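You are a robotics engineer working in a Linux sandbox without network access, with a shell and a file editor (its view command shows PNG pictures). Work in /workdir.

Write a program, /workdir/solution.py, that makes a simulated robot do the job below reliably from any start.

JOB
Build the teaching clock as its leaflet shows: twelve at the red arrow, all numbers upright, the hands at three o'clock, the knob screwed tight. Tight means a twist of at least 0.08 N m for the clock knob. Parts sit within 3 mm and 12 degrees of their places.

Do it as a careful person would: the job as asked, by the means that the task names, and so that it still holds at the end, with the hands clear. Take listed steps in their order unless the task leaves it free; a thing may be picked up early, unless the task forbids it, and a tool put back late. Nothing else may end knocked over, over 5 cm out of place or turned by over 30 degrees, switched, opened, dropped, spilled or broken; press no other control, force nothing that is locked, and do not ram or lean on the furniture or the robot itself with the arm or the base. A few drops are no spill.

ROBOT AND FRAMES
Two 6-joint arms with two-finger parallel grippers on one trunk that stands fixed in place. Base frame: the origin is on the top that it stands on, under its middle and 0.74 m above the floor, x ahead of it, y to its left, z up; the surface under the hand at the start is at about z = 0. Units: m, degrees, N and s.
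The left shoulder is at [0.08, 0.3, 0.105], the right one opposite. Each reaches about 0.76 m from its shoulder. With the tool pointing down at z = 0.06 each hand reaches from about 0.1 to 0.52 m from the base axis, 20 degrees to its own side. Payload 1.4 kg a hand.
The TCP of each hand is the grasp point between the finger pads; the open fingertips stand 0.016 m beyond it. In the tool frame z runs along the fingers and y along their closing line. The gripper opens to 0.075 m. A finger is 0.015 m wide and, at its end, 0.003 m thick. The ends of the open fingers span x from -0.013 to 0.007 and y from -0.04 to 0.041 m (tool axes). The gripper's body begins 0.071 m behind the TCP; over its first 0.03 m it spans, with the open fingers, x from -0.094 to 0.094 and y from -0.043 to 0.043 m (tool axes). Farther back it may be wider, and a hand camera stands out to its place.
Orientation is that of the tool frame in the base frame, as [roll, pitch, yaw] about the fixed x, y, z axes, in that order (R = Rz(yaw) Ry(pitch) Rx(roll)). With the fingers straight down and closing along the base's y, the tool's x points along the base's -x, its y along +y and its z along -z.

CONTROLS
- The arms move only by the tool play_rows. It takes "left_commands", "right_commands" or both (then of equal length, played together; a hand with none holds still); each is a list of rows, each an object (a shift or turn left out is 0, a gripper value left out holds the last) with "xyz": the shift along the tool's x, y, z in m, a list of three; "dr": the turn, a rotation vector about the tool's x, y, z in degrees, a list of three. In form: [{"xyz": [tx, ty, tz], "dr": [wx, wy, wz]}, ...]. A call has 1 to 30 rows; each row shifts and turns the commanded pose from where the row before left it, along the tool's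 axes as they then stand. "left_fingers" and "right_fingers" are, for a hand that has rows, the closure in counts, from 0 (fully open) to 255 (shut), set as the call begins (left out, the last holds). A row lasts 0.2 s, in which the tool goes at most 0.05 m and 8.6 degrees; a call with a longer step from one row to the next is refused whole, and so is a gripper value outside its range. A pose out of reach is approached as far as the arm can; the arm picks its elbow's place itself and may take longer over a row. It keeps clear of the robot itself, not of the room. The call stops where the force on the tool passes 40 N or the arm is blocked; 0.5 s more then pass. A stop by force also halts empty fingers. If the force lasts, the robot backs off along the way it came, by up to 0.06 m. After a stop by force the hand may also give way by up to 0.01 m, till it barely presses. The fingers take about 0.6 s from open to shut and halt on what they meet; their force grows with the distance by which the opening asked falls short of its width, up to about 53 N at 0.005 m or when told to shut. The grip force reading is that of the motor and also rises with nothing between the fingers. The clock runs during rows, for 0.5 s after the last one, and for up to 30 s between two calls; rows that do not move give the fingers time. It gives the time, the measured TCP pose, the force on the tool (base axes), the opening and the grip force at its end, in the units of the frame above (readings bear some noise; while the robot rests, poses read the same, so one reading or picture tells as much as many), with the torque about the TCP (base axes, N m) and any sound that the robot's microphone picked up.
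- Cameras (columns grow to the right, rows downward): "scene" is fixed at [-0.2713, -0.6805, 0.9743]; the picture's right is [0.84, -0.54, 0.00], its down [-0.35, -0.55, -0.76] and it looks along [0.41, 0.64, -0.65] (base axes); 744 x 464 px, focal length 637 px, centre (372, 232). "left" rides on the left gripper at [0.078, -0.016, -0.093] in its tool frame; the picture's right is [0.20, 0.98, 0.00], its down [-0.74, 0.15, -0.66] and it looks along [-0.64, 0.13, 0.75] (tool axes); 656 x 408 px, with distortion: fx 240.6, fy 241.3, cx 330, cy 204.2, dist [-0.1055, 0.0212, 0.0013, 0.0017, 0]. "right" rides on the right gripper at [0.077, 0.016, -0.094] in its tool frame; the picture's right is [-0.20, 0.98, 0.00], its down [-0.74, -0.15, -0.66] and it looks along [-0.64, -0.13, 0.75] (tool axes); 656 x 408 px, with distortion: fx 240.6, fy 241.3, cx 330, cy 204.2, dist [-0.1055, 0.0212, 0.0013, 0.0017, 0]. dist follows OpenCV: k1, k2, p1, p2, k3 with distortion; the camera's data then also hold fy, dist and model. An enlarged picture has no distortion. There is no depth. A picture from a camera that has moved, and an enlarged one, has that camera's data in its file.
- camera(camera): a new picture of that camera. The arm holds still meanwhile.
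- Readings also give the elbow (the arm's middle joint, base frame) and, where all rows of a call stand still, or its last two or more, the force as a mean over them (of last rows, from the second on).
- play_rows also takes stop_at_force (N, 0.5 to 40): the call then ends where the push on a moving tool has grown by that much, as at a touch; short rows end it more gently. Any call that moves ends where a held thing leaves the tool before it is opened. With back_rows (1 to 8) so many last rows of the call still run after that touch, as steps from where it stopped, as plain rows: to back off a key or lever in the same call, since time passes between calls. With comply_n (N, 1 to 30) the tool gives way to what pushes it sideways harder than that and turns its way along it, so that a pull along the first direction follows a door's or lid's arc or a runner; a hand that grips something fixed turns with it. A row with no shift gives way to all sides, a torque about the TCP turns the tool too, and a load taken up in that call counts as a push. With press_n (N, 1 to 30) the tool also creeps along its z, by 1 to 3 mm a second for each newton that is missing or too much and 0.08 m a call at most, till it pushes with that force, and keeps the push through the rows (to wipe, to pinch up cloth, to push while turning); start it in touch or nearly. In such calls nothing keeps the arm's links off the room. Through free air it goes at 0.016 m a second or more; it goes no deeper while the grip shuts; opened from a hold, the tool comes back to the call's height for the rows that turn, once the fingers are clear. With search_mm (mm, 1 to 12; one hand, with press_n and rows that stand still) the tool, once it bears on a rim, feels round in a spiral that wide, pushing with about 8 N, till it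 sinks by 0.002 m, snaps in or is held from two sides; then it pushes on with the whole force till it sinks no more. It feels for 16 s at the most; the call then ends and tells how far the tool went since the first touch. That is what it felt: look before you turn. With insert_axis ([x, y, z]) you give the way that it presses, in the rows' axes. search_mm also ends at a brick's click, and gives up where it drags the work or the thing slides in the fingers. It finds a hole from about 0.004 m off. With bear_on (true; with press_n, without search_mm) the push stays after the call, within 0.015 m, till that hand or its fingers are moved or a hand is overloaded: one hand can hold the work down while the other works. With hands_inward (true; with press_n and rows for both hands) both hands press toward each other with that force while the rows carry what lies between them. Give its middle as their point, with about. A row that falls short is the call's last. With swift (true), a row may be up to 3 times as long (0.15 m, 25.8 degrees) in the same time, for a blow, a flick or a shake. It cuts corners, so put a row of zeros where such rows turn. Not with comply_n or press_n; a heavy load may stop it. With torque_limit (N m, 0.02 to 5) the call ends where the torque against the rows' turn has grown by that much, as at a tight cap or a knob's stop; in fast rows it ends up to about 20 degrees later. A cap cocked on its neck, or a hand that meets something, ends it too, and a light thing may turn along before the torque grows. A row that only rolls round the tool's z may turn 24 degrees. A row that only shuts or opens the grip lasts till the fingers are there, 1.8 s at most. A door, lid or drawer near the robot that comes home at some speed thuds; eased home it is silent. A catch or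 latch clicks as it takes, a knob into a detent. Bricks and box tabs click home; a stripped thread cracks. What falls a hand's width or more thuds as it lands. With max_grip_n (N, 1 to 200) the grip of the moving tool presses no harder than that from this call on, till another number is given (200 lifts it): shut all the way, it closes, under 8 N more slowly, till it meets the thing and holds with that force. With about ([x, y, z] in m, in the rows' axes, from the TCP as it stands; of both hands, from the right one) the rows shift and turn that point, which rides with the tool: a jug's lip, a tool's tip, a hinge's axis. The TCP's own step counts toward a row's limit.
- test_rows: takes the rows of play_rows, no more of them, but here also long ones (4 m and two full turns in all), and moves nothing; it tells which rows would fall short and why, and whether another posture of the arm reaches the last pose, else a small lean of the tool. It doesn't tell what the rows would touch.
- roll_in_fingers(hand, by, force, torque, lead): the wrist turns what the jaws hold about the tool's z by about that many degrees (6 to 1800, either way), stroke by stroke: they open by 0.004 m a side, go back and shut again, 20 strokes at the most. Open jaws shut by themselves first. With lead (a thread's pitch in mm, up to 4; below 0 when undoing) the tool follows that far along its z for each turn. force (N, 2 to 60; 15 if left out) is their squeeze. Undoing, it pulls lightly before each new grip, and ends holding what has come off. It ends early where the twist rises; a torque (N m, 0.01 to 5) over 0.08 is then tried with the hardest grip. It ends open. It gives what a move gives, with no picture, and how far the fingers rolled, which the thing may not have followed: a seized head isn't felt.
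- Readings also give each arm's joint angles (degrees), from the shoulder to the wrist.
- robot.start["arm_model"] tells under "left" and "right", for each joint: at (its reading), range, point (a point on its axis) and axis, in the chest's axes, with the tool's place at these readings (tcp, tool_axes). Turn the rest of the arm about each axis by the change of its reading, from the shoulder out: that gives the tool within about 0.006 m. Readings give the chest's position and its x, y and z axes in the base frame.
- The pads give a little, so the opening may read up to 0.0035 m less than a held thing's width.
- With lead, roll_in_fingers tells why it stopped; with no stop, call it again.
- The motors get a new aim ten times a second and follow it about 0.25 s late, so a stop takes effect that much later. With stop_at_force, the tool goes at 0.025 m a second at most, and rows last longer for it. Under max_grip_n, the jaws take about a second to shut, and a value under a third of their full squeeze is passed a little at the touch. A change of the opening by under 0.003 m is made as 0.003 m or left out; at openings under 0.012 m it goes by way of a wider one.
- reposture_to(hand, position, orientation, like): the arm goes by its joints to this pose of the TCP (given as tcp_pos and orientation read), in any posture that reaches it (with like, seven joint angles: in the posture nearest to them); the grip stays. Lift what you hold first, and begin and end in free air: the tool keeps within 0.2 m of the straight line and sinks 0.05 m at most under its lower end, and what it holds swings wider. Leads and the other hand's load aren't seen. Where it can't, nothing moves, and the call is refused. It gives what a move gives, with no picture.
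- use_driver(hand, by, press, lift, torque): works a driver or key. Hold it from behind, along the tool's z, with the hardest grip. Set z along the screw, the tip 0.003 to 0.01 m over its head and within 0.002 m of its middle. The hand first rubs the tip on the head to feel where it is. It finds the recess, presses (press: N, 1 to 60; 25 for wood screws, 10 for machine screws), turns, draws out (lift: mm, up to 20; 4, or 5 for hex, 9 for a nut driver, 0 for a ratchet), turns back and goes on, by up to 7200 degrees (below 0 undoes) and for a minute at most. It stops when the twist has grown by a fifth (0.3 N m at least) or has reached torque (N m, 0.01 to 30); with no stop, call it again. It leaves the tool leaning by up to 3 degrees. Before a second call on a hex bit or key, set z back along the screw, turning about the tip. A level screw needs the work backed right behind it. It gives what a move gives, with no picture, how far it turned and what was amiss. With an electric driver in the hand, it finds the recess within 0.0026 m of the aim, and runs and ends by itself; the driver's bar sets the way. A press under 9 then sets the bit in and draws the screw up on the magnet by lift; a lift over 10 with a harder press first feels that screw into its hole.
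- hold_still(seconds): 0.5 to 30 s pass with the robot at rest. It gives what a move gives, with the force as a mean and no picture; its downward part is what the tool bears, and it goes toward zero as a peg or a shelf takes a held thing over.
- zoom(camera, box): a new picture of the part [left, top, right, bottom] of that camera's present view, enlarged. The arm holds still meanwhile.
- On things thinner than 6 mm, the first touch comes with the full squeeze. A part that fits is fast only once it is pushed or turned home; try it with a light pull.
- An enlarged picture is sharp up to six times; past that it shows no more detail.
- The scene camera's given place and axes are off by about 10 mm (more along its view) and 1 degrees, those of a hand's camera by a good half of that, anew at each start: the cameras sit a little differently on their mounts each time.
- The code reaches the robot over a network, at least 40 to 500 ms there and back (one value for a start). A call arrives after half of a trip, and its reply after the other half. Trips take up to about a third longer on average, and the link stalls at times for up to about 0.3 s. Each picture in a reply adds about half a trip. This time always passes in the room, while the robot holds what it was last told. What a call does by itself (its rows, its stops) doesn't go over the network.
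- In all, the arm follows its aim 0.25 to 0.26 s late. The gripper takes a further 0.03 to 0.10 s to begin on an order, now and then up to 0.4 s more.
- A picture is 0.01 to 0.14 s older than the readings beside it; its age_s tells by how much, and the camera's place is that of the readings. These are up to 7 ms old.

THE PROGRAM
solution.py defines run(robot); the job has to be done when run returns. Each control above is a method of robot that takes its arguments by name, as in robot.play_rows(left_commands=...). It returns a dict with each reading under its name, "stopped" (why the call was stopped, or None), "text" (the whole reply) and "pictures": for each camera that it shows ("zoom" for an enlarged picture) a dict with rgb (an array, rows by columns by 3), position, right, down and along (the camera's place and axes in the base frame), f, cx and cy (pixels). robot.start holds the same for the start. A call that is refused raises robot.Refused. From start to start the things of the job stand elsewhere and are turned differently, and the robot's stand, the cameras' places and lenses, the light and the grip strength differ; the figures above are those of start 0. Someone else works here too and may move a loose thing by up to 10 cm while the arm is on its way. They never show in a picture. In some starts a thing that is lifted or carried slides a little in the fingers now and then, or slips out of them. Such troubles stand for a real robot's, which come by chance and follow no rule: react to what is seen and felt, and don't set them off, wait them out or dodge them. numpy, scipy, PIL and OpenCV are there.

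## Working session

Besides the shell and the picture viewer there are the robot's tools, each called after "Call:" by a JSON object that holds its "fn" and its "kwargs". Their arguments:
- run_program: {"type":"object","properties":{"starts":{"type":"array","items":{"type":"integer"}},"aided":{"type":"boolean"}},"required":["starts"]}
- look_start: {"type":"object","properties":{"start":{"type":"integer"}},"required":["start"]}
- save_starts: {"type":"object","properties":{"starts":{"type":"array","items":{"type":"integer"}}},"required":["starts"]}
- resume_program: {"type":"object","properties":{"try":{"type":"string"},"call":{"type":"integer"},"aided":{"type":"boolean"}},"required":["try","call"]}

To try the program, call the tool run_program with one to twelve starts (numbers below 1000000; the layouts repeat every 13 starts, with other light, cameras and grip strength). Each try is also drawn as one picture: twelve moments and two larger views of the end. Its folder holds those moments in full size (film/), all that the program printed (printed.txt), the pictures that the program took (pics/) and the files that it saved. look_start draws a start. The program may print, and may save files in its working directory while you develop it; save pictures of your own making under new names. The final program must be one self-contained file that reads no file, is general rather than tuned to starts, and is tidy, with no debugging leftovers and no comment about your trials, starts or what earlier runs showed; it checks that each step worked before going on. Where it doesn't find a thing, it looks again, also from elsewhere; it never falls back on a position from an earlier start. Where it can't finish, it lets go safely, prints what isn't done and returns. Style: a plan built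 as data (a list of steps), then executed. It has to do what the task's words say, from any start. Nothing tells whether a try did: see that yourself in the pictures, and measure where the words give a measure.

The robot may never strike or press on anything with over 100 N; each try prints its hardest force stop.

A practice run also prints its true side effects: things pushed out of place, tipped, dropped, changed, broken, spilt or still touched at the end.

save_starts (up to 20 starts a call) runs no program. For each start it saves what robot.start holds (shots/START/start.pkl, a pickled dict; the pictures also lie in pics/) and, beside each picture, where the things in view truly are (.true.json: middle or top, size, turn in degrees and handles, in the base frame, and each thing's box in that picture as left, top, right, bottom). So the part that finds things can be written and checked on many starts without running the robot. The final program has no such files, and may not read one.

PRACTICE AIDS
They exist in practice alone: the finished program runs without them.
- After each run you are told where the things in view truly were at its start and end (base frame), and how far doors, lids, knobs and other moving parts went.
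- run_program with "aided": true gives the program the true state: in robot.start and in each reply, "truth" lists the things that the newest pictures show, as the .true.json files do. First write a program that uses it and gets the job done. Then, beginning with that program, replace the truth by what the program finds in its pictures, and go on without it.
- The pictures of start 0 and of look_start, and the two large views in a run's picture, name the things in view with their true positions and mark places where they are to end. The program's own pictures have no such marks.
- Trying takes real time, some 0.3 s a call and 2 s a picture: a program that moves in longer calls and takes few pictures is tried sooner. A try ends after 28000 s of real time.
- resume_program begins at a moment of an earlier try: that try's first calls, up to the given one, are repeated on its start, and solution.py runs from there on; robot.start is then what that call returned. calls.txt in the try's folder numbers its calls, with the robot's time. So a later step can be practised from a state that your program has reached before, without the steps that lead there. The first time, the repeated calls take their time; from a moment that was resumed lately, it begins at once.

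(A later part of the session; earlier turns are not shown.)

```bash
cd /workdir; cat src/10_geometry.py src/15_body.py src/20_kit.py
```

```text
import copy

import cv2
import numpy as np
from scipy import ndimage
from scipy.sparse.csgraph import dijkstra
from scipy.spatial.transform import Rotation

# ---------------------------------------------------------------------------
# Frames
# ---------------------------------------------------------------------------

RAD = np.pi / 180


def turn(axis, angle):
    """Rotation matrices about x (0), y (1) or z (2); angle may be an array."""
    c, s = np.cos(angle), np.sin(angle)
    i, j = (axis + 1) % 3, (axis + 2) % 3
    R = np.zeros(np.shape(angle) + (3, 3))
    R[..., axis, axis] = 1
    R[..., i, i] = R[..., j, j] = c
    R[..., i, j], R[..., j, i] = -s, s
    return R


def frame(R=np.eye(3), p=(0, 0, 0)):
    R, p = np.asarray(R), np.asarray(p)
    T = np.zeros(np.broadcast_shapes(R.shape[:-2], p.shape[:-1]) + (4, 4))
    T[..., :3, :3], T[..., :3, 3], T[..., 3, 3] = R, p, 1
    return T


def flat(x, y, yaw=0.0, z=0.0):
    return frame(turn(2, yaw), (x, y, z))


def inv(T):
    Rt = np.swapaxes(T[..., :3, :3], -1, -2)
    return frame(Rt, -(Rt @ T[..., :3, 3:])[..., 0])


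def apply(T, points):
    return np.asarray(points) @ T[:3, :3].T + T[:3, 3]


def rotvec(R):
    return Rotation.from_matrix(R).as_rotvec()


def nudge(step):
    """Frame of a shift (first three) and a rotation vector (last three)."""
    return frame(Rotation.from_rotvec(step[..., 3:]).as_matrix(), step[..., :3])


def step_of(T):
    return np.concatenate([T[..., :3, 3], rotvec(T[..., :3, :3])], -1)


def shifted(T, dx=0.0, dy=0.0, dz=0.0):
    return frame(T[:3, :3], T[:3, 3] + (dx, dy, dz))


def yaw_of(T):
    return np.arctan2(T[1, 0] - T[0, 1], T[0, 0] + T[1, 1])


def tilt_of(T):
    return np.arccos(np.clip(T[2, 2], -1, 1))


def wrap(angle):
    return (angle + np.pi) % (2 * np.pi) - np.pi


def heading(angle):
    return np.stack([np.cos(angle), np.sin(angle)], -1)


def lift(xy, z):
    xy = np.asarray(xy, float)
    return np.concatenate([xy, np.broadcast_to(z, xy.shape[:-1])[..., None]], -1)


def norm(v):
    return np.linalg.norm(v, axis=-1)


def unit(v):
    return v / np.maximum(norm(v), 1e-12)[..., None]


def tool_pose(point, yaw, lean=0.0):
    """Fingers down at point, the camera looking along yaw; lean tips them that way."""
    R = turn(2, yaw) @ turn(1, np.pi - np.asarray(lean))
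    return frame(R, point)


# ---------------------------------------------------------------------------
# Arm kinematics
# ---------------------------------------------------------------------------

SIDES = {"left": 1, "right": -1}
JOINT_RANGE = RAD * np.array([[-148, 173], [-88, 118], [2, 175], [-88, 88], [2, 178], [-118, 118]])
MOUNT = np.array([0.06, 0.3, 0.105])
SHOULDER, UPPER_ARM, FOREARM, ELBOW_CRANK, WRIST = 0.02, 0.264, 0.245, 0.06, 0.074
TCP_OFFSET = np.array([0.044, 0.0, 0.1663])


def mount_of(side):
    return MOUNT * (1, SIDES[side], 1)


def links(side, q):
    """Frames of turret, upper arm, forearm, wrist, wrist pivot and tool at joint angles q."""
    s, q = SIDES[side], np.asarray(q)
    turret = frame(turn(2, -s * q[..., 0]), mount_of(side))
    upper = turret @ frame(turn(1, q[..., 1]), (SHOULDER, 0, 0))
    fore = upper @ frame(turn(1, q[..., 2]), (0, 0, UPPER_ARM))
    wrist = fore @ frame(turn(1, q[..., 3]), (-ELBOW_CRANK, 0, FOREARM))
    pivot = wrist @ frame(turn(0, -s * (q[..., 4] - np.pi / 2)), (0, 0, WRIST))
    tool = pivot @ frame(turn(2, -s * q[..., 5])) @ frame(p=TCP_OFFSET)
    return turret, upper, fore, wrist, pivot, tool


def forward(side, q):
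    return links(side, q)[-1]


def inverse(side, T):
    """Joint angles for tool poses T; NaN where the arm is too short."""
    s, R = SIDES[side], T[..., :3, :3]
    pivot = T[..., :3, 3] - R @ TCP_OFFSET - mount_of(side)
    azimuth = np.arctan2(pivot[..., 1], pivot[..., 0])
    local = turn(2, -azimuth) @ R
    pitch = np.arctan2(local[..., 0, 2], local[..., 2, 2]) % (2 * np.pi)
    swing = -np.arcsin(np.clip(local[..., 1, 2], -1, 1))
    rest = turn(0, -swing) @ turn(1, -pitch) @ local
    roll = np.arctan2(rest[..., 1, 0], rest[..., 0, 0])
    out = np.hypot(pivot[..., 0], pivot[..., 1]) - SHOULDER - WRIST * np.sin(pitch)
    up = pivot[..., 2] - WRIST * np.cos(pitch)
    fore = np.hypot(FOREARM, ELBOW_CRANK)
    cosine = (out ** 2 + up ** 2 - UPPER_ARM ** 2 - fore ** 2) / (2 * UPPER_ARM * fore)
    bend = np.arccos(np.where(abs(cosine) <= 1, cosine, np.nan))
    shoulder = np.arctan2(out, up) - np.arctan2(fore * np.sin(bend), UPPER_ARM + fore * cosine)
    elbow = bend + np.arctan2(ELBOW_CRANK, FOREARM)
    return np.stack([-s * azimuth, shoulder, elbow, pitch - shoulder - elbow,
                     np.pi / 2 - s * swing, -s * roll], -1)


def joint_margin(q):
    """Distance to the nearest joint stop; negative when out of range or reach."""
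    margin = np.minimum(q - JOINT_RANGE[:, 0], JOINT_RANGE[:, 1] - q).min(-1)
    return np.nan_to_num(margin, nan=-1.0)


# ---------------------------------------------------------------------------
# The robot's body as balls: x, y, z and radius
# ---------------------------------------------------------------------------

def balls(start, end, radius, count):
    return lift(np.linspace(start, end, count), radius)


LINK_BALLS = [
    np.array([(0.015, 0, 0, 0.055)]),
    np.vstack([balls((0, 0, 0.06), (0, 0, 0.19), 0.038, 4), (0, 0, 0.25, 0.055)]),
    np.vstack([(-0.04, 0, 0.02, 0.052), balls((-0.06, 0, 0.07), (-0.06, 0, 0.2), 0.036, 4),
               (-0.06, 0, 0.245, 0.045)]),
    np.array([(0, 0, 0, 0.042), (0.0, 0, 0.04, 0.04), (-0.05, 0, 0.074, 0.036)]),
    np.array([(0, 0, 0, 0.042), (0, 0, 0.045, 0.04)]),
]
HAND_BALLS = np.vstack([
    balls((-0.044, -0.04, -0.092), (-0.044, 0.04, -0.092), 0.024, 3),
    balls((-0.078, -0.045, -0.085), (-0.078, 0.045, -0.085), 0.018, 4),
    balls((-0.01, -0.045, -0.085), (-0.01, 0.045, -0.085), 0.018, 4),
    balls((0.02, 0, -0.11), (0.055, 0, -0.11), 0.018, 2),
    balls((0.082, -0.016, -0.099), (0.082, 0.016, -0.099), 0.021, 2),
])
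FINGER_BALLS = np.array([
    (0.0, 0.0012, 0.0135, 0.0035), (-0.006, 0.0012, 0.0135, 0.0035), (-0.011, 0.002, 0.007, 0.0035),
    (0.0, 0.002, 0.007, 0.004), (-0.002, 0.002, -0.001, 0.005), (-0.013, 0.002, -0.001, 0.005),
    (-0.003, 0.003, -0.013, 0.008), (-0.02, 0.002, -0.011, 0.007), (-0.004, 0.008, -0.03, 0.011),
    (-0.024, 0.002, -0.03, 0.01), (-0.005, 0.012, -0.053, 0.016), (-0.031, 0.003, -0.055, 0.015),
])
MAST_BALLS = np.vstack([(0, 0, 0.01, 0.045), (0, 0, 0.055, 0.033),
                        balls((0, 0, 0.08), (-0.16, 0, 0.54), 0.024, 16),
                        balls((-0.16, 0, 0.54), (-0.16, 0, 0.66), 0.03, 4),
                        balls((-0.12, -0.025, 0.66), (-0.12, 0.025, 0.66), 0.045, 2)])


def foot_balls(side):
    x, y, _ = mount_of(side)
    return np.vstack([(x, y, 0.03, 0.05), balls((x, y - 0.075, -0.02), (x, y + 0.075, -0.02), 0.042, 5)])


def hand_balls(opening):
    finger = FINGER_BALLS + (0, opening / 2, 0, 0)
    return np.vstack([HAND_BALLS, finger, finger * (1, -1, 1, 1)])


def placed(T, local):
    """Balls carried by frames T, which may be many."""
    centres = local[:, :3] @ np.swapaxes(T[..., :3, :3], -1, -2) + T[..., None, :3, 3]
    return lift(centres, local[:, 3])


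def gaps(these, those):
    """For each of these balls, the distance to the nearest of those."""
    square = (these[..., :3] ** 2).sum(-1)[..., None] + (those[..., :3] ** 2).sum(-1)[..., None, :] \
        - 2 * these[..., :3] @ np.swapaxes(those[..., :3], -1, -2)
    return (np.sqrt(np.maximum(square, 0)) - those[..., None, :, 3]).min(-1) - these[..., 3]


# ---------------------------------------------------------------------------
# The kit, as its leaflet shows it. Twelve o'clock is +y in every part's frame.
# ---------------------------------------------------------------------------

BOARD_RADIUS, BOARD_TOP, BOARD_BEVEL = 0.1248, 0.018, 0.0012
DIAL_RADIUS, DIAL_TOP = 0.068, 0.0183
POCKET_RING, POCKET_FLOOR, POCKET_PLAY = 0.095, 0.008, 0.00065
POST_TOP = 0.049
ARROW = np.array([(0.0, 0.0638), (-0.0108, 0.0421), (0.0108, 0.0421)])


def ellipse(a, b, count=48):
    return heading(np.arange(count) * 2 * np.pi / count) * (a, b)


def box(a, b):
    return np.array([(a, b), (-a, b), (-a, -b), (a, -b)])


def edge_normals(outline):
    along = unit(np.roll(outline, -1, 0) - outline)
    return along[:, ::-1] * (1, -1)


def grown(outline, by):
    """The anticlockwise polygon with every side moved outward."""
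    after = edge_normals(outline)
    before = np.roll(after, 1, 0)
    return outline + by * (after + before) / (1 + (after * before).sum(1))[:, None]


def samples(outline, spacing, inset=0.0):
    """Points spread along a closed polygon, with the outward normal at each."""
    ends = np.roll(outline, -1, 0)
    length = norm(ends - outline)
    total = np.concatenate([[0], np.cumsum(length)])
    count = max(int(total[-1] / spacing), 4)
    at = (np.arange(count) + 0.5) * total[-1] / count
    side = np.searchsorted(total, at) - 1
    run = at - total[side]
    keep = (length[side] < 4 * inset) | ((run > inset) & (run < length[side] - inset))
    points = outline[side] + (ends - outline)[side] * (run / length[side])[:, None]
    return points[keep], edge_normals(outline)[side][keep]


OUTLINES = {
    "diamond": ellipse(0.0175, 0.0215, 4),
    "circle": ellipse(0.0165, 0.0165),
    "square": box(0.0145, 0.0145),
    "oblong": box(0.012, 0.018),
    "hexagon": ellipse(0.018, 0.018, 6),
    "oval": ellipse(0.0195, 0.0135),
}
BLOCK_SHAPES = ["diamond", "circle", "square", "oblong", "hexagon", "oval",
                "circle", "diamond", "oblong", "hexagon", "oval", "square"]
BLOCK_COLOURS = ["red", "orange", "yellow", "green", "blue", "purple"] * 2


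def pocket_centre(number):
    return POCKET_RING * heading(np.pi / 2 - number * np.pi / 6)
```

```bash
cd /workdir; cat src/30_vision.py src/32_fingers.py src/34_parts.py
```

```text
# ---------------------------------------------------------------------------
# Pictures, colours and edges
# ---------------------------------------------------------------------------

TINTS = {
    "grey": (0.0, 0.0), "wood": (0.168, 0.101), "red": (0.40, 0.012), "orange": (0.333, 0.122),
    "yellow": (0.23, 0.244), "green": (-0.152, 0.217), "blue": (-0.216, -0.2),
    "purple": (0.006, -0.204),
}


def tint(rgb):
    """Colour without its brightness, as a point in the hue plane."""
    r, g, b = np.moveaxis(rgb, -1, 0)
    return np.stack([r - (g + b) / 2, 0.866 * (g - b)], -1) / (r + g + b + 6)[..., None]


def likeness(tints, colour):
    """From 0 to 1: how much the tints look like that paint, in light or in shade."""
    aim = np.array(TINTS[colour])
    size = norm(aim)
    along = tints @ aim / size ** 2
    hue = abs(np.arctan2(tints[..., 1] * aim[0] - tints[..., 0] * aim[1], tints @ aim)) / RAD
    if colour == "wood":
        return np.clip((along - 0.35) / 0.3, 0, 1) * np.clip((12 - hue) / 4, 0, 1)
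    least, spread = {"orange": (0.52, 11), "yellow": (0.45, 11), "red": (0.35, 13)}.get(colour, (0.3, 28))
    return np.clip((along - least) / 0.25, 0, 1) * np.clip((spread - hue) / (0.4 * spread), 0, 1)


class View:
    """An undistorted picture, with the camera's pose as well as it is known."""

    def __init__(self, picture, balance=(1, 1, 1)):
        self.rgb = picture["rgb"].astype(np.float32) * np.float32(balance)
        self.f = picture["f"]
        self.centre = np.array([picture["cx"], picture["cy"]]) - 0.5
        self.size = np.array(self.rgb.shape[1::-1])
        axes = np.array([picture["right"], picture["down"], picture["along"]]).T
        self.given = frame(Rotation.from_matrix(axes).as_matrix(), picture["position"])
        self.pose = self.given
        self.hidden = np.zeros(self.rgb.shape[:2], np.uint8)

    def pixels(self, local):
        return self.centre + self.f * local[..., :2] / np.maximum(local[..., 2:], 1e-3)

    def project(self, points):
        return self.pixels(apply(inv(self.pose), points))

    def rays(self, uv):
        return lift((np.asarray(uv) - self.centre) / self.f, 1.0) @ self.pose[:3, :3].T

    def ground(self, uv, z):
        """Where the rays through these pixels meet the level z."""
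        rays, eye = self.rays(uv), self.pose[:3, 3]
        return eye + rays * ((z - eye[2]) / np.minimum(rays[..., 2], -1e-3))[..., None]

    def inside(self, uv, border=0):
        return ((uv >= border) & (uv <= self.size - 1 - border)).all(-1)

    def visible(self, uv):
        return self.inside(uv) & (self.read(uv, self.hidden) == 0)

    def read(self, uv, image=None):
        image = self.rgb if image is None else image
        count = uv.size // 2
        grid = np.zeros((count // 1024 + 1, 1024, 2), np.float32)
        grid.reshape(-1, 2)[:count] = np.clip(uv, -1e4, 1e4).reshape(-1, 2)
        values = cv2.remap(image, grid, None, cv2.INTER_LINEAR, borderMode=cv2.BORDER_REPLICATE)
        return values.reshape((-1,) + image.shape[2:])[:count].reshape(uv.shape[:-1] + image.shape[2:])

    def hide(self, points):
        """Marks the picture as covered by the convex body with these corners."""
        local = apply(inv(self.pose), points)
        if local[:, 2].min() > 0.005:
            hull = cv2.convexHull(np.round(self.pixels(local)).astype(np.int32))
            cv2.fillConvexPoly(self.hidden, hull, 255)

    def hide_balls(self, spheres):
        local = apply(inv(self.pose), spheres[:, :3])
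        ring = heading(np.arange(12) * np.pi / 6)
        for centre, radius in zip(local, spheres[:, 3]):
            if centre[2] > radius + 0.005:
                sideways = np.linalg.svd(centre[None])[2][1:]
                outline = self.pixels(centre + 1.05 * radius * ring @ sideways)
                cv2.fillConvexPoly(self.hidden, np.round(outline).astype(np.int32), 255)

    def scale(self, point):
        """Pixels a metre at that point."""
        return self.f / apply(inv(self.pose), point)[..., 2]


class Edges:
    """Points on a thing's edges, in its own frame, all of one look.

    contrast maps colours to a value that is high inside; accept judges the colours found
    inside and outside; a line is a dark stroke; bulge is the radius of a rounded edge.
    """

    def __init__(self, points, outward, along, contrast, accept=None, weight=1.0, line=False, bulge=0.0):
        self.points, self.outward, self.along = points, outward, along
        self.contrast, self.accept = contrast, accept
        self.weight, self.line, self.bulge = weight, line, bulge


def level_edges(points, normals, z, *look, **more):
    outward = lift(normals, 0.0)
    return Edges(lift(points, z), outward, np.cross((0, 0, 1), outward), *look, **more)


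def find_edges(view, T, edges, reach):
    """Looks across each edge for where it truly lies; T is the thing in the camera's frame."""
    local = apply(T, edges.points)
    uv = view.pixels(local)
    along = unit(view.pixels(local + 1e-4 * edges.along @ T[:3, :3].T) - uv)
    across = along[:, ::-1] * (1, -1)
    outward = view.pixels(local + 1e-4 * edges.outward @ T[:3, :3].T) - uv
    across *= np.where((across * outward).sum(1) < 0, -1, 1)[:, None]
    scale = view.f / np.maximum(local[:, 2], 0.01)
    swell = edges.bulge * scale
    seen = (local[:, 2] > 0.02) & view.inside(uv, 5) & view.visible(uv + across * swell[:, None])
    if not seen.any():
        return None
    uv, along, across, scale, swell = uv[seen], along[seen], across[seen], scale[seen], swell[seen]
    pitch = np.maximum(np.maximum(reach * scale / 14, 0.00012 * scale), 0.7)
    half = int(np.clip(np.ceil((reach * scale / pitch).max()), 2, 14))
    steps = np.arange(-half - 5, half + 6)
    line = uv[:, None] + across[:, None] * (swell[:, None] + pitch[:, None] * steps)[..., None]
    colours = sum(view.read(line + along[:, None] * (k * pitch)[:, None, None]) for k in (-1.2, 0, 1.2)) / 3
    value = edges.contrast(colours)
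    kernel = [1, 1, 0, -1, -2, -1, 0, 1, 1] if edges.line else [1, 1, 0.7, 0, -0.7, -1, -1]
    response = ndimage.correlate1d(value, np.array(kernel) / 2.7, axis=1)[:, 5:-5]
    best = np.argmax(response * (1 - 0.4 * (steps[5:-5] / half) ** 2), 1)
    rows = np.arange(len(uv))
    window = best[:, None] + np.arange(11)
    near = colours[rows[:, None], window]
    inner, outer = near[:, :2].mean(1), near[:, -2:].mean(1)
    if edges.line:
        depth = np.maximum((inner + outer).sum(1)[:, None] / 2 - near[:, 1:-1].sum(2), 0) ** 2
        fine = depth @ np.arange(-4, 5) / (depth.sum(1) + 1e-6)
    else:
        step = inner - outer
        share = ((near[:, 2:-2] - outer[:, None]) * step[:, None]).sum(2) / ((step ** 2).sum(1)[:, None] + 1e-6)
        fine = np.clip(share, -0.3, 1.3).sum(1) - 3.5
    offset = pitch * (steps[5 + best] + fine)
    good = (response[rows, best] > 0.3) & (abs(fine) < 2) & view.visible(line[rows[:, None], window]).all(1)
    if edges.accept:
        good &= edges.accept(inner, outer)
    return {"points": edges.points[seen], "across": across, "scale": scale, "good": good,
            "at": (uv * across).sum(1) + offset, "weight": np.full(len(uv), edges.weight)}


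class Fit:
    """A thing's pose in the camera's frame, with its information matrix and its support."""

    def __init__(self, pose, information, support, count, scatter):
        self.pose, self.information = pose, information
        self.support, self.count, self.scatter = support, count, scatter


def fit_pose(view, model, T, reaches, prior=None, worth=40):
    """Pulls the model's edges onto those in the picture.

    T is the thing in the camera's frame; prior(T) gives further residuals, in units of
    their own uncertainty; all edge points together count as worth independent ones.
    """
    probes = nudge(np.eye(6) * 1e-5)
    for reach in reaches:
        found = [find_edges(view, T, e, reach) for e in model(inv(T)[:3, 3], reach) if len(e.points)]
        found = [f for f in found if f]
        if not found:
            return None
        data = {key: np.concatenate([f[key] for f in found]) for key in found[0]}
        expected = data["weight"].sum()
        if data["good"].sum() < 12:
            return None
        data = {key: values[data["good"]] for key, values in data.items()}
        noise = np.maximum(0.4, 0.0001 * data["scale"])
        limit = np.maximum(0.8 * reach * data["scale"], 3 * noise)
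        trust = data["weight"] * min(1.0, worth / data["weight"].sum()) / np.maximum(noise, limit / 8) ** 2

        def misses(pose):
            return (view.pixels(apply(pose, data["points"])) * data["across"]).sum(1) - data["at"]

        for attempt in range(5):
            miss = misses(T)
            J = np.stack([misses(T @ p) - miss for p in probes], 1) / 1e-5
            cut = np.maximum(limit * (1.6 - 0.25 * attempt), 3 * noise)
            w = trust * np.maximum(1 - (miss / cut) ** 2, 0) ** 2
            information = J.T @ (w[:, None] * J)
            H, g = information + np.diag([1e2] * 3 + [1.0] * 3), J.T @ (w * miss)
            if prior:
                extra = prior(T)
                K = np.stack([prior(T @ p) - extra for p in probes], 1) / 1e-5
                H, g = H + K.T @ K, g + K.T @ extra
            T = T @ nudge(-np.linalg.solve(H, g))
    miss = misses(T)
    close = abs(miss) < 3 * noise
    scatter = np.sqrt(np.mean((miss[close] / data["scale"][close]) ** 2)) if close.any() else 1.0
    return Fit(T, information, data["weight"][close].sum() / expected, int(close.sum()), scatter)


def near_pose(expected, shift, angle):
    """A prior that holds a pose near the expected one (tolerances along its own axes)."""
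    back = inv(expected)
    tolerance = np.concatenate([np.broadcast_to(shift, 3), np.broadcast_to(angle, 3)])
    return lambda T: step_of(back @ T) / tolerance


def brightness(colours):
    """Log brightness, scaled so that a clear step is about 1."""
    return np.log(colours.sum(-1) + 20) / 0.35


def is_plain(colours):
    return norm(tint(colours)) < 0.08


def is_wood(colours):
    return likeness(tint(colours), "wood") > 0.5


# ---------------------------------------------------------------------------
# The board in a picture
# ---------------------------------------------------------------------------

def woodness(colours):
    return np.clip(tint(colours) @ TINTS["wood"] / norm(TINTS["wood"]) ** 2, 0, 1.2)


def board_model(empty):
    """Edges of the board, with the pockets of the numbers in empty."""
    def paper(inner, outer):
        return is_plain(inner) & is_plain(outer)

    def ticks(radius, directions):
        return level_edges(radius * directions, directions[:, ::-1] * (1, -1), DIAL_TOP,
                           lambda c: 2 * brightness(c), paper, line=True, weight=2.0)

    around = heading(np.arange(180) * 2 * RAD)
    minutes = heading(np.arange(60) * 6 * RAD)
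    hours = np.delete(minutes[::5], 3, 0)
    dial = level_edges(DIAL_RADIUS * around, around, DIAL_TOP, lambda c: -woodness(c),
                       lambda a, b: is_plain(a) & is_wood(b) & (a.sum(1) > b.sum(1)))
    arrow = level_edges(*samples(ARROW, 0.002, 0.002), DIAL_TOP, lambda c: likeness(tint(c), "red"),
                        lambda a, b: is_plain(b))
    fixed = [dial, arrow, ticks(0.0595, hours), ticks(0.061, hours)]
    walls, facing = np.zeros((0, 2)), np.zeros((0, 2))
    for number in empty:
        points, normals = samples(grown(OUTLINES[BLOCK_SHAPES[number - 1]], POCKET_PLAY), 0.004, 0.002)
        walls, facing = np.vstack([walls, points + pocket_centre(number)]), np.vstack([facing, normals])

    def model(eye, reach):
        away = ((eye[:2] - BOARD_RADIUS * around) * around).sum(1) < 0
        rim = level_edges(BOARD_RADIUS * around, around, np.where(away, BOARD_TOP - BOARD_BEVEL, BOARD_BEVEL),
                          woodness, lambda a, b: is_wood(a) & is_plain(b), weight=0.4)
        shown = ((walls - eye[:2]) * facing).sum(1) > 0.2 * eye[2]
        pockets = level_edges(walls[shown], facing[shown], BOARD_TOP - BOARD_BEVEL, lambda c: -2 * brightness(c),
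                              lambda a, b: is_wood(a) & is_wood(b), weight=0.6)
        return fixed + [rim, pockets] + ([ticks(0.0642, minutes)] if reach < 0.0025 else [])
    return model


# ---------------------------------------------------------------------------
# Silhouettes, and the fingers in a hand's own picture
# ---------------------------------------------------------------------------

FULL_OPENING, FINGER_END = 0.075, 0.016
FINGER_SECTIONS = [  # z, far x, near x, inner y, outer y
    (0.016, -0.0083, 0.0032, 0.0, 0.0028),
    (-0.010, -0.0285, 0.0035, 0.0, 0.0077),
    (-0.050, -0.0380, 0.0040, 0.002, 0.0247),
    (-0.072, -0.0490, 0.0040, 0.002, 0.0247),
]


def finger_pieces(opening):
    """Convex pieces of both fingers in the tool's frame, from the tips up."""
    rings = [np.array([(near, inner, z), (near, outer, z), (far, 0.002, z), (far, 0.0, z)])
             for z, far, near, inner, outer in FINGER_SECTIONS]
    return [(np.vstack(pair) + (0, opening / 2, 0)) * (1, side, 1)
            for pair in zip(rings, rings[1:]) for side in (1, -1)]


def prism(outline, bottom, top):
    return np.vstack([lift(outline, bottom), lift(outline, top)])


def silhouette(pieces, eye, spacing, inset=0.0, drawn=None):
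    """Points on the outline of a body of convex pieces as seen from eye, with their directions."""
    ahead = unit(np.vstack(pieces).mean(0) - eye)
    right = unit(np.cross(ahead, (0.3, 0.9, 0.1)))
    axes = np.stack([right, np.cross(ahead, right)], 1)

    def seen(points):
        return (points - eye) @ axes / np.maximum((points - eye) @ ahead, 1e-3)[:, None]

    rims = [p[cv2.convexHull(np.float32(1e3 * seen(p)), returnPoints=False)[:, 0]] for p in pieces]
    found = []
    for rim in rims[:drawn]:
        sides = np.roll(rim, -1, 0) - rim
        length = norm(sides)
        total = np.concatenate([[0], np.cumsum(length)])
        at = np.arange(spacing / 2, total[-1], spacing)
        side = np.searchsorted(total, at) - 1
        run = at - total[side]
        along = unit(sides)[side]
        points = rim[side] + along * run[:, None]
        keep = (length[side] < 6 * inset) | ((run > inset) & (run < length[side] - inset))
        for other in rims:
            if other is not rim:
                corners = seen(other)
                beyond = ((seen(points)[:, None] - corners) * edge_normals(corners)).sum(2).max(1)
                keep &= beyond > inset / norm(points - eye)
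        outward = unit(np.cross(along, points - eye))
        found.append(np.stack([points, outward, along])[:, keep])
    return np.concatenate(found, 1)


def finger_model(opening):
    pieces = finger_pieces(opening)

    def model(eye, reach):
        points, outward, along = silhouette(pieces, eye, 0.001, 0.0001, drawn=4)
        bands = [(points[:, 2] > 0.015, 3.0), ((points[:, 2] <= 0.015) & (points[:, 2] > -0.008), 1.0),
                 ((points[:, 2] < -0.014) & (points[:, 2] > -0.035), 0.15)]
        return [Edges(points[band], outward[band], along[band], lambda c: -brightness(c), weight=weight)
                for band, weight in bands]
    return model


def find_fingers(view, expected, opening):
    """The tool's pose in the frame of its camera, from the outline of the fingers."""
    model = finger_model(opening)
    points, outward, _ = silhouette(finger_pieces(opening), inv(expected)[:3, 3], 0.002, 0.0001, drawn=4)
    keep = points[:, 2] > -0.035
    inside, outside = (apply(expected, points[keep] + k * outward[keep]) for k in (-0.001, 0.0012))
    light = cv2.GaussianBlur(brightness(view.rgb), (0, 0), 0.0005 * view.f / expected[2, 3])
    across, deep = np.arange(-0.016, 0.0161, 0.001), np.arange(-0.028, 0.0281, 0.002)
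    shifts = np.stack(np.meshgrid(across, across, deep), -1).reshape(-1, 1, 3)
    step = view.read(view.pixels(outside + shifts), light) - view.read(view.pixels(inside + shifts), light)
    start = shifted(expected, *shifts[np.clip(step, -0.5, 1).sum(1).argmax(), 0])
    return fit_pose(view, model, start, [0.002, 0.001, 0.0006], near_pose(start, 0.005, 0.15 * RAD))


# ---------------------------------------------------------------------------
# The parts, and how they are told apart and located in a picture
# ---------------------------------------------------------------------------

def beyond(points, outline):
    """How far the points lie outside a convex outline."""
    return ((points[..., None, :] - outline) * edge_normals(outline)).sum(-1).max(-1)


class Shape:
    """A kind of part: upright convex prisms on z = 0, with a colour and a seat on the board."""

    def __init__(self, name, colour, outlines, height, seat, rounding, numeral=()):
        self.name, self.colour, self.outlines, self.height = name, colour, outlines, height
        self.seat, self.rounding = seat, rounding
        self.pieces = [prism(o, 0, height) for o in outlines]
        self.corners = np.vstack(self.pieces)
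        self.middle = (self.corners.min(0) + self.corners.max(0)) / 2
        self.radius = norm(self.corners - self.middle).max()
        self.numeral = [np.array(stroke.split(), float).reshape(-1, 2) * 1e-4 for stroke in numeral]
        self.is_round = np.ptp(norm(outlines[-1])) < 1e-6 and len(outlines[-1]) > 8
        self.ink = -1 if colour == "yellow" else 1
        rim = []
        for outline in outlines:
            points, normals = samples(outline, 0.0012, 0.0008)
            free = np.all([beyond(points, o) > 0.001 for o in outlines if o is not outline] + [points[:, 0] < 1], 0)
            rim.append(np.stack([points - rounding * normals, normals])[:, free])
        self.rim, self.normals = np.concatenate(rim, 1)

    def paint(self, colours):
        return likeness(tint(colours), self.colour)

    def richness(self, colours):
        return np.log(self.paint(colours) * colours.sum(-1) + 40)

    def model(self, eye, reach):
        """The edges that can be trusted: glossy sides seen at a slant lose their colour."""
        def against_background(inner, outer):
            return (self.paint(inner) > 0.5) & (self.paint(outer) < 0.5)

        r, top = self.rounding, self.height - self.rounding
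        facing = (unit(eye - lift(self.rim, top))[:, :2] * self.normals).sum(1)
        past_top = self.rim + (eye[:2] - self.rim) * top / max(eye[2], 2 * top)
        close = reach < 0.003
        shown = (facing > 0.33 * close) & np.all([beyond(past_top, o) > 0.001 for o in self.outlines], 0)
        far, near = facing < 0, close & (facing > 0.06)
        edges = [
            level_edges(self.rim[far], self.normals[far], top, self.paint, against_background, bulge=r),
            level_edges(self.rim[shown], self.normals[shown], r, self.paint, against_background, bulge=r),
            level_edges(self.rim[near] + 0.7 * r * self.normals[near], self.normals[near], top + 0.7 * r,
                        lambda c: 2 * self.richness(c), lambda a, b: self.paint(a) > 0.5, weight=0.25),
        ]
        if self.numeral and reach <= 0.002:
            points, normals = map(np.vstack, zip(*[samples(s, 0.001, 0.0003) for s in self.numeral]))
            edges.append(level_edges(points, normals, self.height, lambda c: self.ink * brightness(c),
                                     lambda a, b: self.paint(b) > 0.3, weight=0.4))
        return edges


class Knob(Shape):
    def model(self, eye, reach):
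        around = heading(np.arange(72) * 5 * RAD)
        return [level_edges(0.0118 * around, around, self.height, lambda c: 2 * brightness(c), lambda a, b: is_plain(a))]


def block(number):
    seat = flat(*pocket_centre(number), 0, POCKET_FLOOR)
    return Shape(f"block {number}", BLOCK_COLOURS[number - 1], [OUTLINES[BLOCK_SHAPES[number - 1]]],
                 0.025, seat, 0.0006, NUMERALS.get(number, ()))


def pointer(name, colour, length, seat):
    blade = np.array([(0.0065, 0), (0.0065, length - 0.0117), (0, length), (-0.0065, length - 0.0117), (-0.0065, 0)])
    return Shape(name, colour, [ellipse(0.0128, 0.0128), blade], 0.01, seat, 0.0002)


BLOCKS = [block(number) for number in range(1, 13)]
HOUR_HAND = pointer("hour hand", "red", 0.044, flat(0, 0, -np.pi / 2, DIAL_TOP))
MINUTE_HAND = pointer("minute hand", "blue", 0.065, flat(0, 0, 0, DIAL_TOP + 0.01))
KNOB = Knob("knob", "grey", [ellipse(0.0135, 0.0135)], 0.015, flat(0, 0, 0, DIAL_TOP + 0.02), 0.0005)
SHAPES = BLOCKS + [HOUR_HAND, MINUTE_HAND, KNOB]
```

```bash
cd /workdir; cat src/40_calibration.py src/50_room.py src/55_finding.py
```

```text
# ---------------------------------------------------------------------------
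# Where the hands and the scene camera truly are, learnt from views of the board
# ---------------------------------------------------------------------------

ARM_DOUBT = np.concatenate([
    [2 * RAD] * 6, [1.5 * RAD] * 3,  # joint offsets; sag of three joints under their load
    [0.008] * 3, [0.7 * RAD] * 3,  # the foot
    [0.002] * 3, [0.7 * RAD] * 3,  # the tool on its flange
])
SCENE_DOUBT = np.array([0.012, 0.012, 0.025] + [1.2 * RAD] * 3)
POSE_NOISE = np.array([0.0007] * 3 + [0.2 * RAD] * 3)


def bent(q, errors):
    """True joint angles at readings q."""
    upper, fore, hand = np.moveaxis(np.cumsum(q[..., 1:4], -1), -1, 0)
    wrist = 0.17 * np.sin(hand)
    elbow = wrist + 0.49 * np.sin(fore) - 0.14 * np.cos(fore)
    shoulder = elbow + 0.82 * np.sin(upper)
    true = q + errors[:6]
    true[..., 1:4] += np.stack([shoulder, elbow, wrist], -1) * errors[6:9]
    return true


def foot_error(side, errors):
    foot = frame(p=mount_of(side) * (1, 1, 0))
    return foot @ nudge(errors[9:15]) @ inv(foot)


def true_tool(side, q, errors):
    return foot_error(side, errors) @ forward(side, bent(q, errors)) @ nudge(errors[15:])


def readings_for(side, T, errors):
    """The joint readings at which the tool is truly at T."""
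    true = inverse(side, inv(foot_error(side, errors)) @ T @ inv(nudge(errors[15:])))
    q = true - errors[:6]
    for _ in range(3):
        q = q + true - bent(q, errors)
    return q


class Calibration:
    """A Kalman filter over the errors of both arms and of the scene camera, and the board's place."""

    SLOTS = {"left": slice(0, 21), "right": slice(21, 42), "scene": slice(42, 48), "board": slice(48, 51)}

    def __init__(self):
        self.mean = np.zeros(51)
        self.spread = np.diag(np.concatenate([ARM_DOUBT, ARM_DOUBT, SCENE_DOUBT, [1, 1, 1]]) ** 2)

    def errors(self, name, state=None):
        return (self.mean if state is None else state)[self.SLOTS[name]]

    @property
    def board(self):
        return flat(*self.errors("board"))

    def loosen_board(self, shift, angle):
        slot = self.SLOTS["board"]
        self.spread[slot, slot] += np.diag([shift, shift, angle]) ** 2

    def restart_board(self, T):
        self.mean[self.SLOTS["board"]] = T[0, 3], T[1, 3], yaw_of(T)
        self.loosen_board(0.3, 1.0)

    def update(self, pose_at, fit, anchor):
        """Takes in a fit of the board; tells whether it was believable.

        pose_at(state) is the pose of the frame that stands at anchor in the camera's frame.
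        """
        def miss(state, seen=fit.pose):
            return step_of(inv(pose_at(state)) @ flat(*self.errors("board", state)) @ inv(seen) @ anchor)

        blur = np.stack([miss(self.mean, fit.pose @ p) - miss(self.mean) for p in nudge(np.eye(6) * 1e-6)], 1) / 1e-6
        noise = blur @ np.linalg.inv(fit.information + np.eye(6)) @ blur.T + np.diag(POSE_NOISE ** 2)
        state = self.mean
        for _ in range(2):
            here = miss(state)
            H = np.stack([miss(state + d) - here for d in np.eye(51) * 1e-6], 1) / 1e-6
            news = here + H @ (self.mean - state)
            weight = np.linalg.inv(H @ self.spread @ H.T + noise)
            gain = self.spread @ H.T @ weight
            state = self.mean - gain @ news
        self.surprise = news @ weight @ news
        self.news = here
        if self.surprise > 60:
            return False
        self.mean, self.spread = state, self.spread - gain @ H @ self.spread
        self.spread = (self.spread + self.spread.T) / 2
        return True

    def take(self, pose_at, fit, anchor):
        """As update, allowing that the board may have been moved meanwhile."""
        if self.update(pose_at, fit, anchor):
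            return True
        before = self.mean.copy(), self.spread.copy()
        self.restart_board(pose_at(self.mean) @ inv(anchor) @ fit.pose)
        if self.update(pose_at, fit, anchor):
            return True
        self.mean, self.spread = before
        return False


# ---------------------------------------------------------------------------
# What the arms have to keep clear of
# ---------------------------------------------------------------------------

FACES = 24
MAP_CELL, MAP_SPAN = 0.01, np.array([(-0.6, -1.2), (1.2, 1.2)])
MAP = np.stack(np.meshgrid(*[np.arange(a, b, MAP_CELL) for a, b in MAP_SPAN.T], indexing="ij"), -1)
CLUTTER_TOP = 0.082


def solid(corners, normals):
    """Planes that enclose the corners and face along the normals."""
    normals = np.resize(normals, (FACES + 1, 3))
    return lift(normals, -(corners @ normals.T).max(0))


def standing_solid(corners):
    """The upright prism round these corners."""
    outline = corners[cv2.convexHull(np.float32(1e3 * corners[:, :2]), returnPoints=False)[:, 0], :2]
    normals = edge_normals(outline)
    longest = np.argsort(-norm(outline - np.roll(outline, -1, 0)))[:8]
    around = heading(np.arange(FACES - 8) * 2 * np.pi / (FACES - 8))
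    return solid(corners, np.vstack([(0, 0, 1), lift(around, 0), lift(normals[longest], 0)]))


def board_solids(board):
    rim = lift(heading(np.arange(FACES) * 2 * np.pi / FACES), 0)
    return [solid(apply(board, prism(ellipse(radius, radius), 0, top)), np.vstack([(0, 0, 1), rim]))
            for radius, top in ((BOARD_RADIUS, BOARD_TOP), (0.004, POST_TOP))]


def solid_gaps(spheres, solids):
    if not len(solids):
        return np.ones(spheres.shape[:-1])
    planes = np.vstack(solids)
    depth = spheres[..., :3] @ planes[:, :3].T + planes[:, 3]
    return depth.reshape(spheres.shape[:-1] + (-1, FACES + 1)).max(-1).min(-1) - spheres[..., 3]


def map_lookup(grid, xy):
    cell = np.clip(np.round(np.nan_to_num(xy - MAP_SPAN[0]) / MAP_CELL).astype(int), 0, np.array(grid.shape) - 1)
    return grid[cell[..., 0], cell[..., 1]]


class Room:
    """Walls and leaflets as solids, and a map of the distance to other people's things."""

    def __init__(self):
        self.walls, self.leaflets = [], []
        self.clutter = np.ones(MAP.shape[:2])

    def gaps(self, spheres):
        to_clutter = np.hypot(map_lookup(self.clutter, spheres[..., :2]), np.maximum(spheres[..., 2] - CLUTTER_TOP, 0))
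        return np.minimum(solid_gaps(spheres, self.walls + self.leaflets), to_clutter - spheres[..., 3] + 0.008)


# ---------------------------------------------------------------------------
# Finding the board and the parts without knowing where they are
# ---------------------------------------------------------------------------

TABLE_GREY = 110


def white_balance(view):
    """Gains that make the table's colour, the commonest dull one ahead of the robot, a middle grey."""
    colours, seen = from_above(view, MAP, 0)
    colours = colours[seen & (norm(MAP - (0.25, 0)) < 0.36)]
    if len(colours) < 150:
        return np.ones(3)
    colours = colours[colours.sum(1) > 0.7 * np.median(colours.sum(1))]
    tints, middle, grey = tint(colours), np.zeros(2), TABLE_GREY * np.ones(3)
    for width in (0.2, 0.12, 0.08, 0.05, 0.03, 0.02):
        near = norm(tints - middle) < width
        if near.sum() < 40:
            break
        middle, grey = np.median(tints[near], 0), np.median(colours[near], 0)
    return TABLE_GREY / grey


def from_above(view, grid, z):
    """The picture laid out on a level grid, and where it is seen at all."""
    local = apply(inv(view.pose), lift(grid, z))
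    uv = view.pixels(local)
    return view.read(uv), view.visible(uv) & (local[..., 2] > 0.03)


def spot_board(view):
    """Likely poses of the board: a ring of wood round a pale dial, with a red arrow on it."""
    cell = 0.005
    grid = np.stack(np.meshgrid(np.arange(-0.1, 0.85, cell), np.arange(-0.7, 0.8, cell), indexing="ij"), -1)
    colours, seen = from_above(view, grid, BOARD_TOP)
    plain = is_plain(colours)
    pale = plain & (colours.mean(-1) > 1.15 * TABLE_GREY)
    radius = cell * norm(np.stack(np.mgrid[-30:31, -30:31], -1))
    score = 0
    for sign, inner, outer in ((~plain, 0.074, 0.119), (pale, 0.015, 0.062), (plain, 0.132, 0.15)):
        ring = np.float32((radius > inner) & (radius < outer))
        score = score + cv2.filter2D(np.float32(seen * (2.0 * sign - 1)), -1, ring / ring.sum())
    wood = cv2.filter2D(np.float32(seen & is_wood(colours)), -1, np.float32(abs(radius - 0.095) < 0.025))
    score[wood < 100] = 0
    if score.max() < 1.0:
        return []
    centre = grid.reshape(-1, 2)[score.argmax()]
    angles = np.arange(120) * 3 * RAD
    colours, seen = from_above(view, centre + heading(angles)[:, None] * np.linspace(0.043, 0.06, 8)[:, None], DIAL_TOP)
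    red = ndimage.gaussian_filter1d((likeness(tint(colours), "red") * seen).mean(1), 2, mode="wrap")
    return [flat(*centre, angles[red.argmax()] - np.pi / 2)] if red.max() > 0.1 else []


def paint_mask(view, colour):
    smooth = cv2.GaussianBlur(view.rgb, (0, 0), 0.7)
    if colour != "grey":
        return likeness(tint(smooth), colour) > 0.5
    size = int(0.07 * view.scale(view.ground(view.size / 2, 0)))
    light = smooth.sum(-1)
    small = cv2.resize(light, None, fx=9 / max(size, 9), fy=9 / max(size, 9), interpolation=cv2.INTER_AREA)
    around = cv2.resize(ndimage.median_filter(small, 9), tuple(view.size))
    return is_plain(smooth) & (light > 1.25 * around)


class Blob:
    """A patch of one paint that is about as large as a part."""

    def __init__(self, view, colour, mask, window):
        self.colour, self.mask, self.window = colour, mask, window
        self.corner = np.array([window[1].start, window[0].start])
        self.uv = np.stack([columns, rows], 1) + self.corner
        self.middle = view.ground(self.uv.mean(0), 0.012)
        self.scale = view.scale(self.middle)
        slant = -unit(self.middle - view.pose[:3, 3]) @ view.pose[:3, 2]
        self.area = len(rows) / self.scale ** 2 * abs(slant)
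        self.length = np.ptp(self.uv, axis=0).max() / self.scale
        rim = ndimage.binary_dilation(np.pad(mask, 2), iterations=2)
        self.whole = view.visible(np.argwhere(rim)[:, ::-1] + self.corner - 2.0).mean() > 0.995


def find_blobs(view, colours):
    blobs = []
    for colour in colours:
        labels, _ = ndimage.label(paint_mask(view, colour) & (view.hidden == 0))
        for index, window in enumerate(ndimage.find_objects(labels)):
            mask = labels[window] == index + 1
            if mask.sum() < 12:
                continue
            blob = Blob(view, colour, ndimage.binary_fill_holes(mask), window)
            least, most, longest = (2e-4, 9e-4, 0.045) if colour == "grey" else (2.5e-4, 3.5e-3, 0.12)
            if least < blob.area < most and blob.length < longest and norm(blob.middle) < 1.1 and blob.scale > 0:
                blobs.append(blob)
    return blobs


def resting_poses(shape):
    """Ways a part can lie on the table, upright first, with its middle over the origin."""
    turns = [np.eye(3), turn(1, np.pi)]
    if shape in BLOCKS:
        normals = edge_normals(shape.outlines[0])
        for normal in normals[::1 if len(normals) < 8 else 4 if shape.is_round else 12]:
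            turns.append(turn(1, np.pi / 2) @ turn(2, -np.arctan2(normal[1], normal[0])))
    return [frame(R, -R @ shape.middle * (1, 1, 0) - (0, 0, (shape.corners @ R[2]).min())) for R in turns]


def match_blob(view, blob, shape, rest):
    """Scores and poses of the shape, lying in that way, turned to cover the blob."""
    size = 72
    zoom = size / (2.3 * shape.radius * blob.scale + 0.6 * blob.length * blob.scale)
    centre = blob.uv.mean(0)
    grid = centre + (np.stack(np.mgrid[:size, :size][::-1], -1) - size / 2) / zoom
    body = view.read(grid - blob.corner + 1, np.pad(np.float32(blob.mask), 1))
    light = view.read(grid, cv2.GaussianBlur(brightness(view.rgb), (0, 0), max(0.4 / zoom, 0.3)))
    core = cv2.erode(np.uint8(body > 0.5), np.ones((5, 5), np.uint8)) > 0
    plain = 1 - shape.paint(view.read(grid))
    ink = core * np.clip(plain * np.sign(shape.ink * (light - np.median(light[body > 0.5]))), 0, 1)
    ink = cv2.GaussianBlur(np.float32(ink), (0, 0), 1.0)

    def drawn(T):
        def cells(points):
            return np.int32(16 * ((view.project(apply(T, points)) - centre) * zoom + size / 2))

        solid_part, marks = np.zeros((2, size, size), np.uint8)
        for piece in shape.pieces:
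            cv2.fillConvexPoly(solid_part, cv2.convexHull(cells(piece)), 1, shift=4)
        if shape.numeral and apply(inv(T), view.pose[:3, 3])[2] > shape.height + 0.03:
            cv2.fillPoly(marks, [cells(lift(stroke, shape.height)) for stroke in shape.numeral], 1, shift=4)
        return solid_part, marks

    height = apply(rest, shape.middle)[2]
    found = []
    for yaw in np.arange(0, 360, 8) * RAD:
        at = view.ground(centre, height)
        T = flat(*at[:2], yaw) @ rest
        moments = cv2.moments(drawn(T)[0])
        off = (np.array([moments["m10"], moments["m01"]]) / max(moments["m00"], 1) - size / 2) / zoom
        T = shifted(T, *(view.ground(centre - off, height) - at))
        solid_part, marks = drawn(T)
        score = np.minimum(solid_part, body).sum() / np.maximum(solid_part, body).sum()
        if marks.any():
            marks = cv2.GaussianBlur(np.float32(marks), (0, 0), 1.0)
            score += 0.5 * cv2.matchTemplate(ink, marks[3:-3, 3:-3], cv2.TM_CCORR_NORMED).max() - 0.4
        else:
            score -= min(6 * ink.sum() / body.sum(), 0.4) * (shape in BLOCKS)
        found.append((score, T))
    return found


def on_table(view, T, play=0.004):
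    """A prior for a part that lies on the table near T, given in the base frame."""
    tolerance = np.array([0.02, 0.02, play, 0.7 * RAD, 0.7 * RAD, 0.5])

    def prior(seen):
        now = view.pose @ seen
        return np.concatenate([now[:3, 3] - T[:3, 3], rotvec(now[:3, :3] @ T[:3, :3].T)]) / tolerance
    return prior


def track(view, shape, T, reach, play=0.004):
    """Fits a part that is expected on the table at T."""
    reaches = [r for r in (0.012, 0.008, 0.004, 0.002, 0.001, 0.0007) if r <= reach]
    return fit_pose(view, shape.model, inv(view.pose) @ T, reaches, on_table(view, T, play), 12)


def recognise(view, blob, shapes):
    """Which of the shapes the blob is, and its fit; None if none of them agrees with the picture."""
    if blob.colour == "grey":
        fit = track(view, KNOB, flat(*view.ground(blob.uv.mean(0), KNOB.height)[:2]), 0.004)
        return (fit.support + 1, KNOB, fit) if fit and fit.support > 0.35 and KNOB in shapes else None
    best = None
    for upright in (True, False):
        guesses = []
        for shape in shapes:
            rests = resting_poses(shape)
            for rest in rests[:1] if upright else rests[1:]:
                found = match_blob(view, blob, shape, rest)
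                scores = np.array([score for score, _ in found])
                peaks = np.flatnonzero(scores >= ndimage.maximum_filter1d(scores, 5, mode="wrap"))
                guesses += [(scores[k], shape, found[k][1]) for k in peaks]
        for score, shape, T in sorted(guesses, key=lambda guess: -guess[0])[:4]:
            fit = track(view, shape, T, 0.004)
            if fit and score > 0.5 and fit.support > 0.6:
                merit = fit.support + score - (0 if upright else 0.15)
                if not best or merit > best[0]:
                    best = merit, shape, fit
        if best and best[0] > 1.65:
            break
    return best
```

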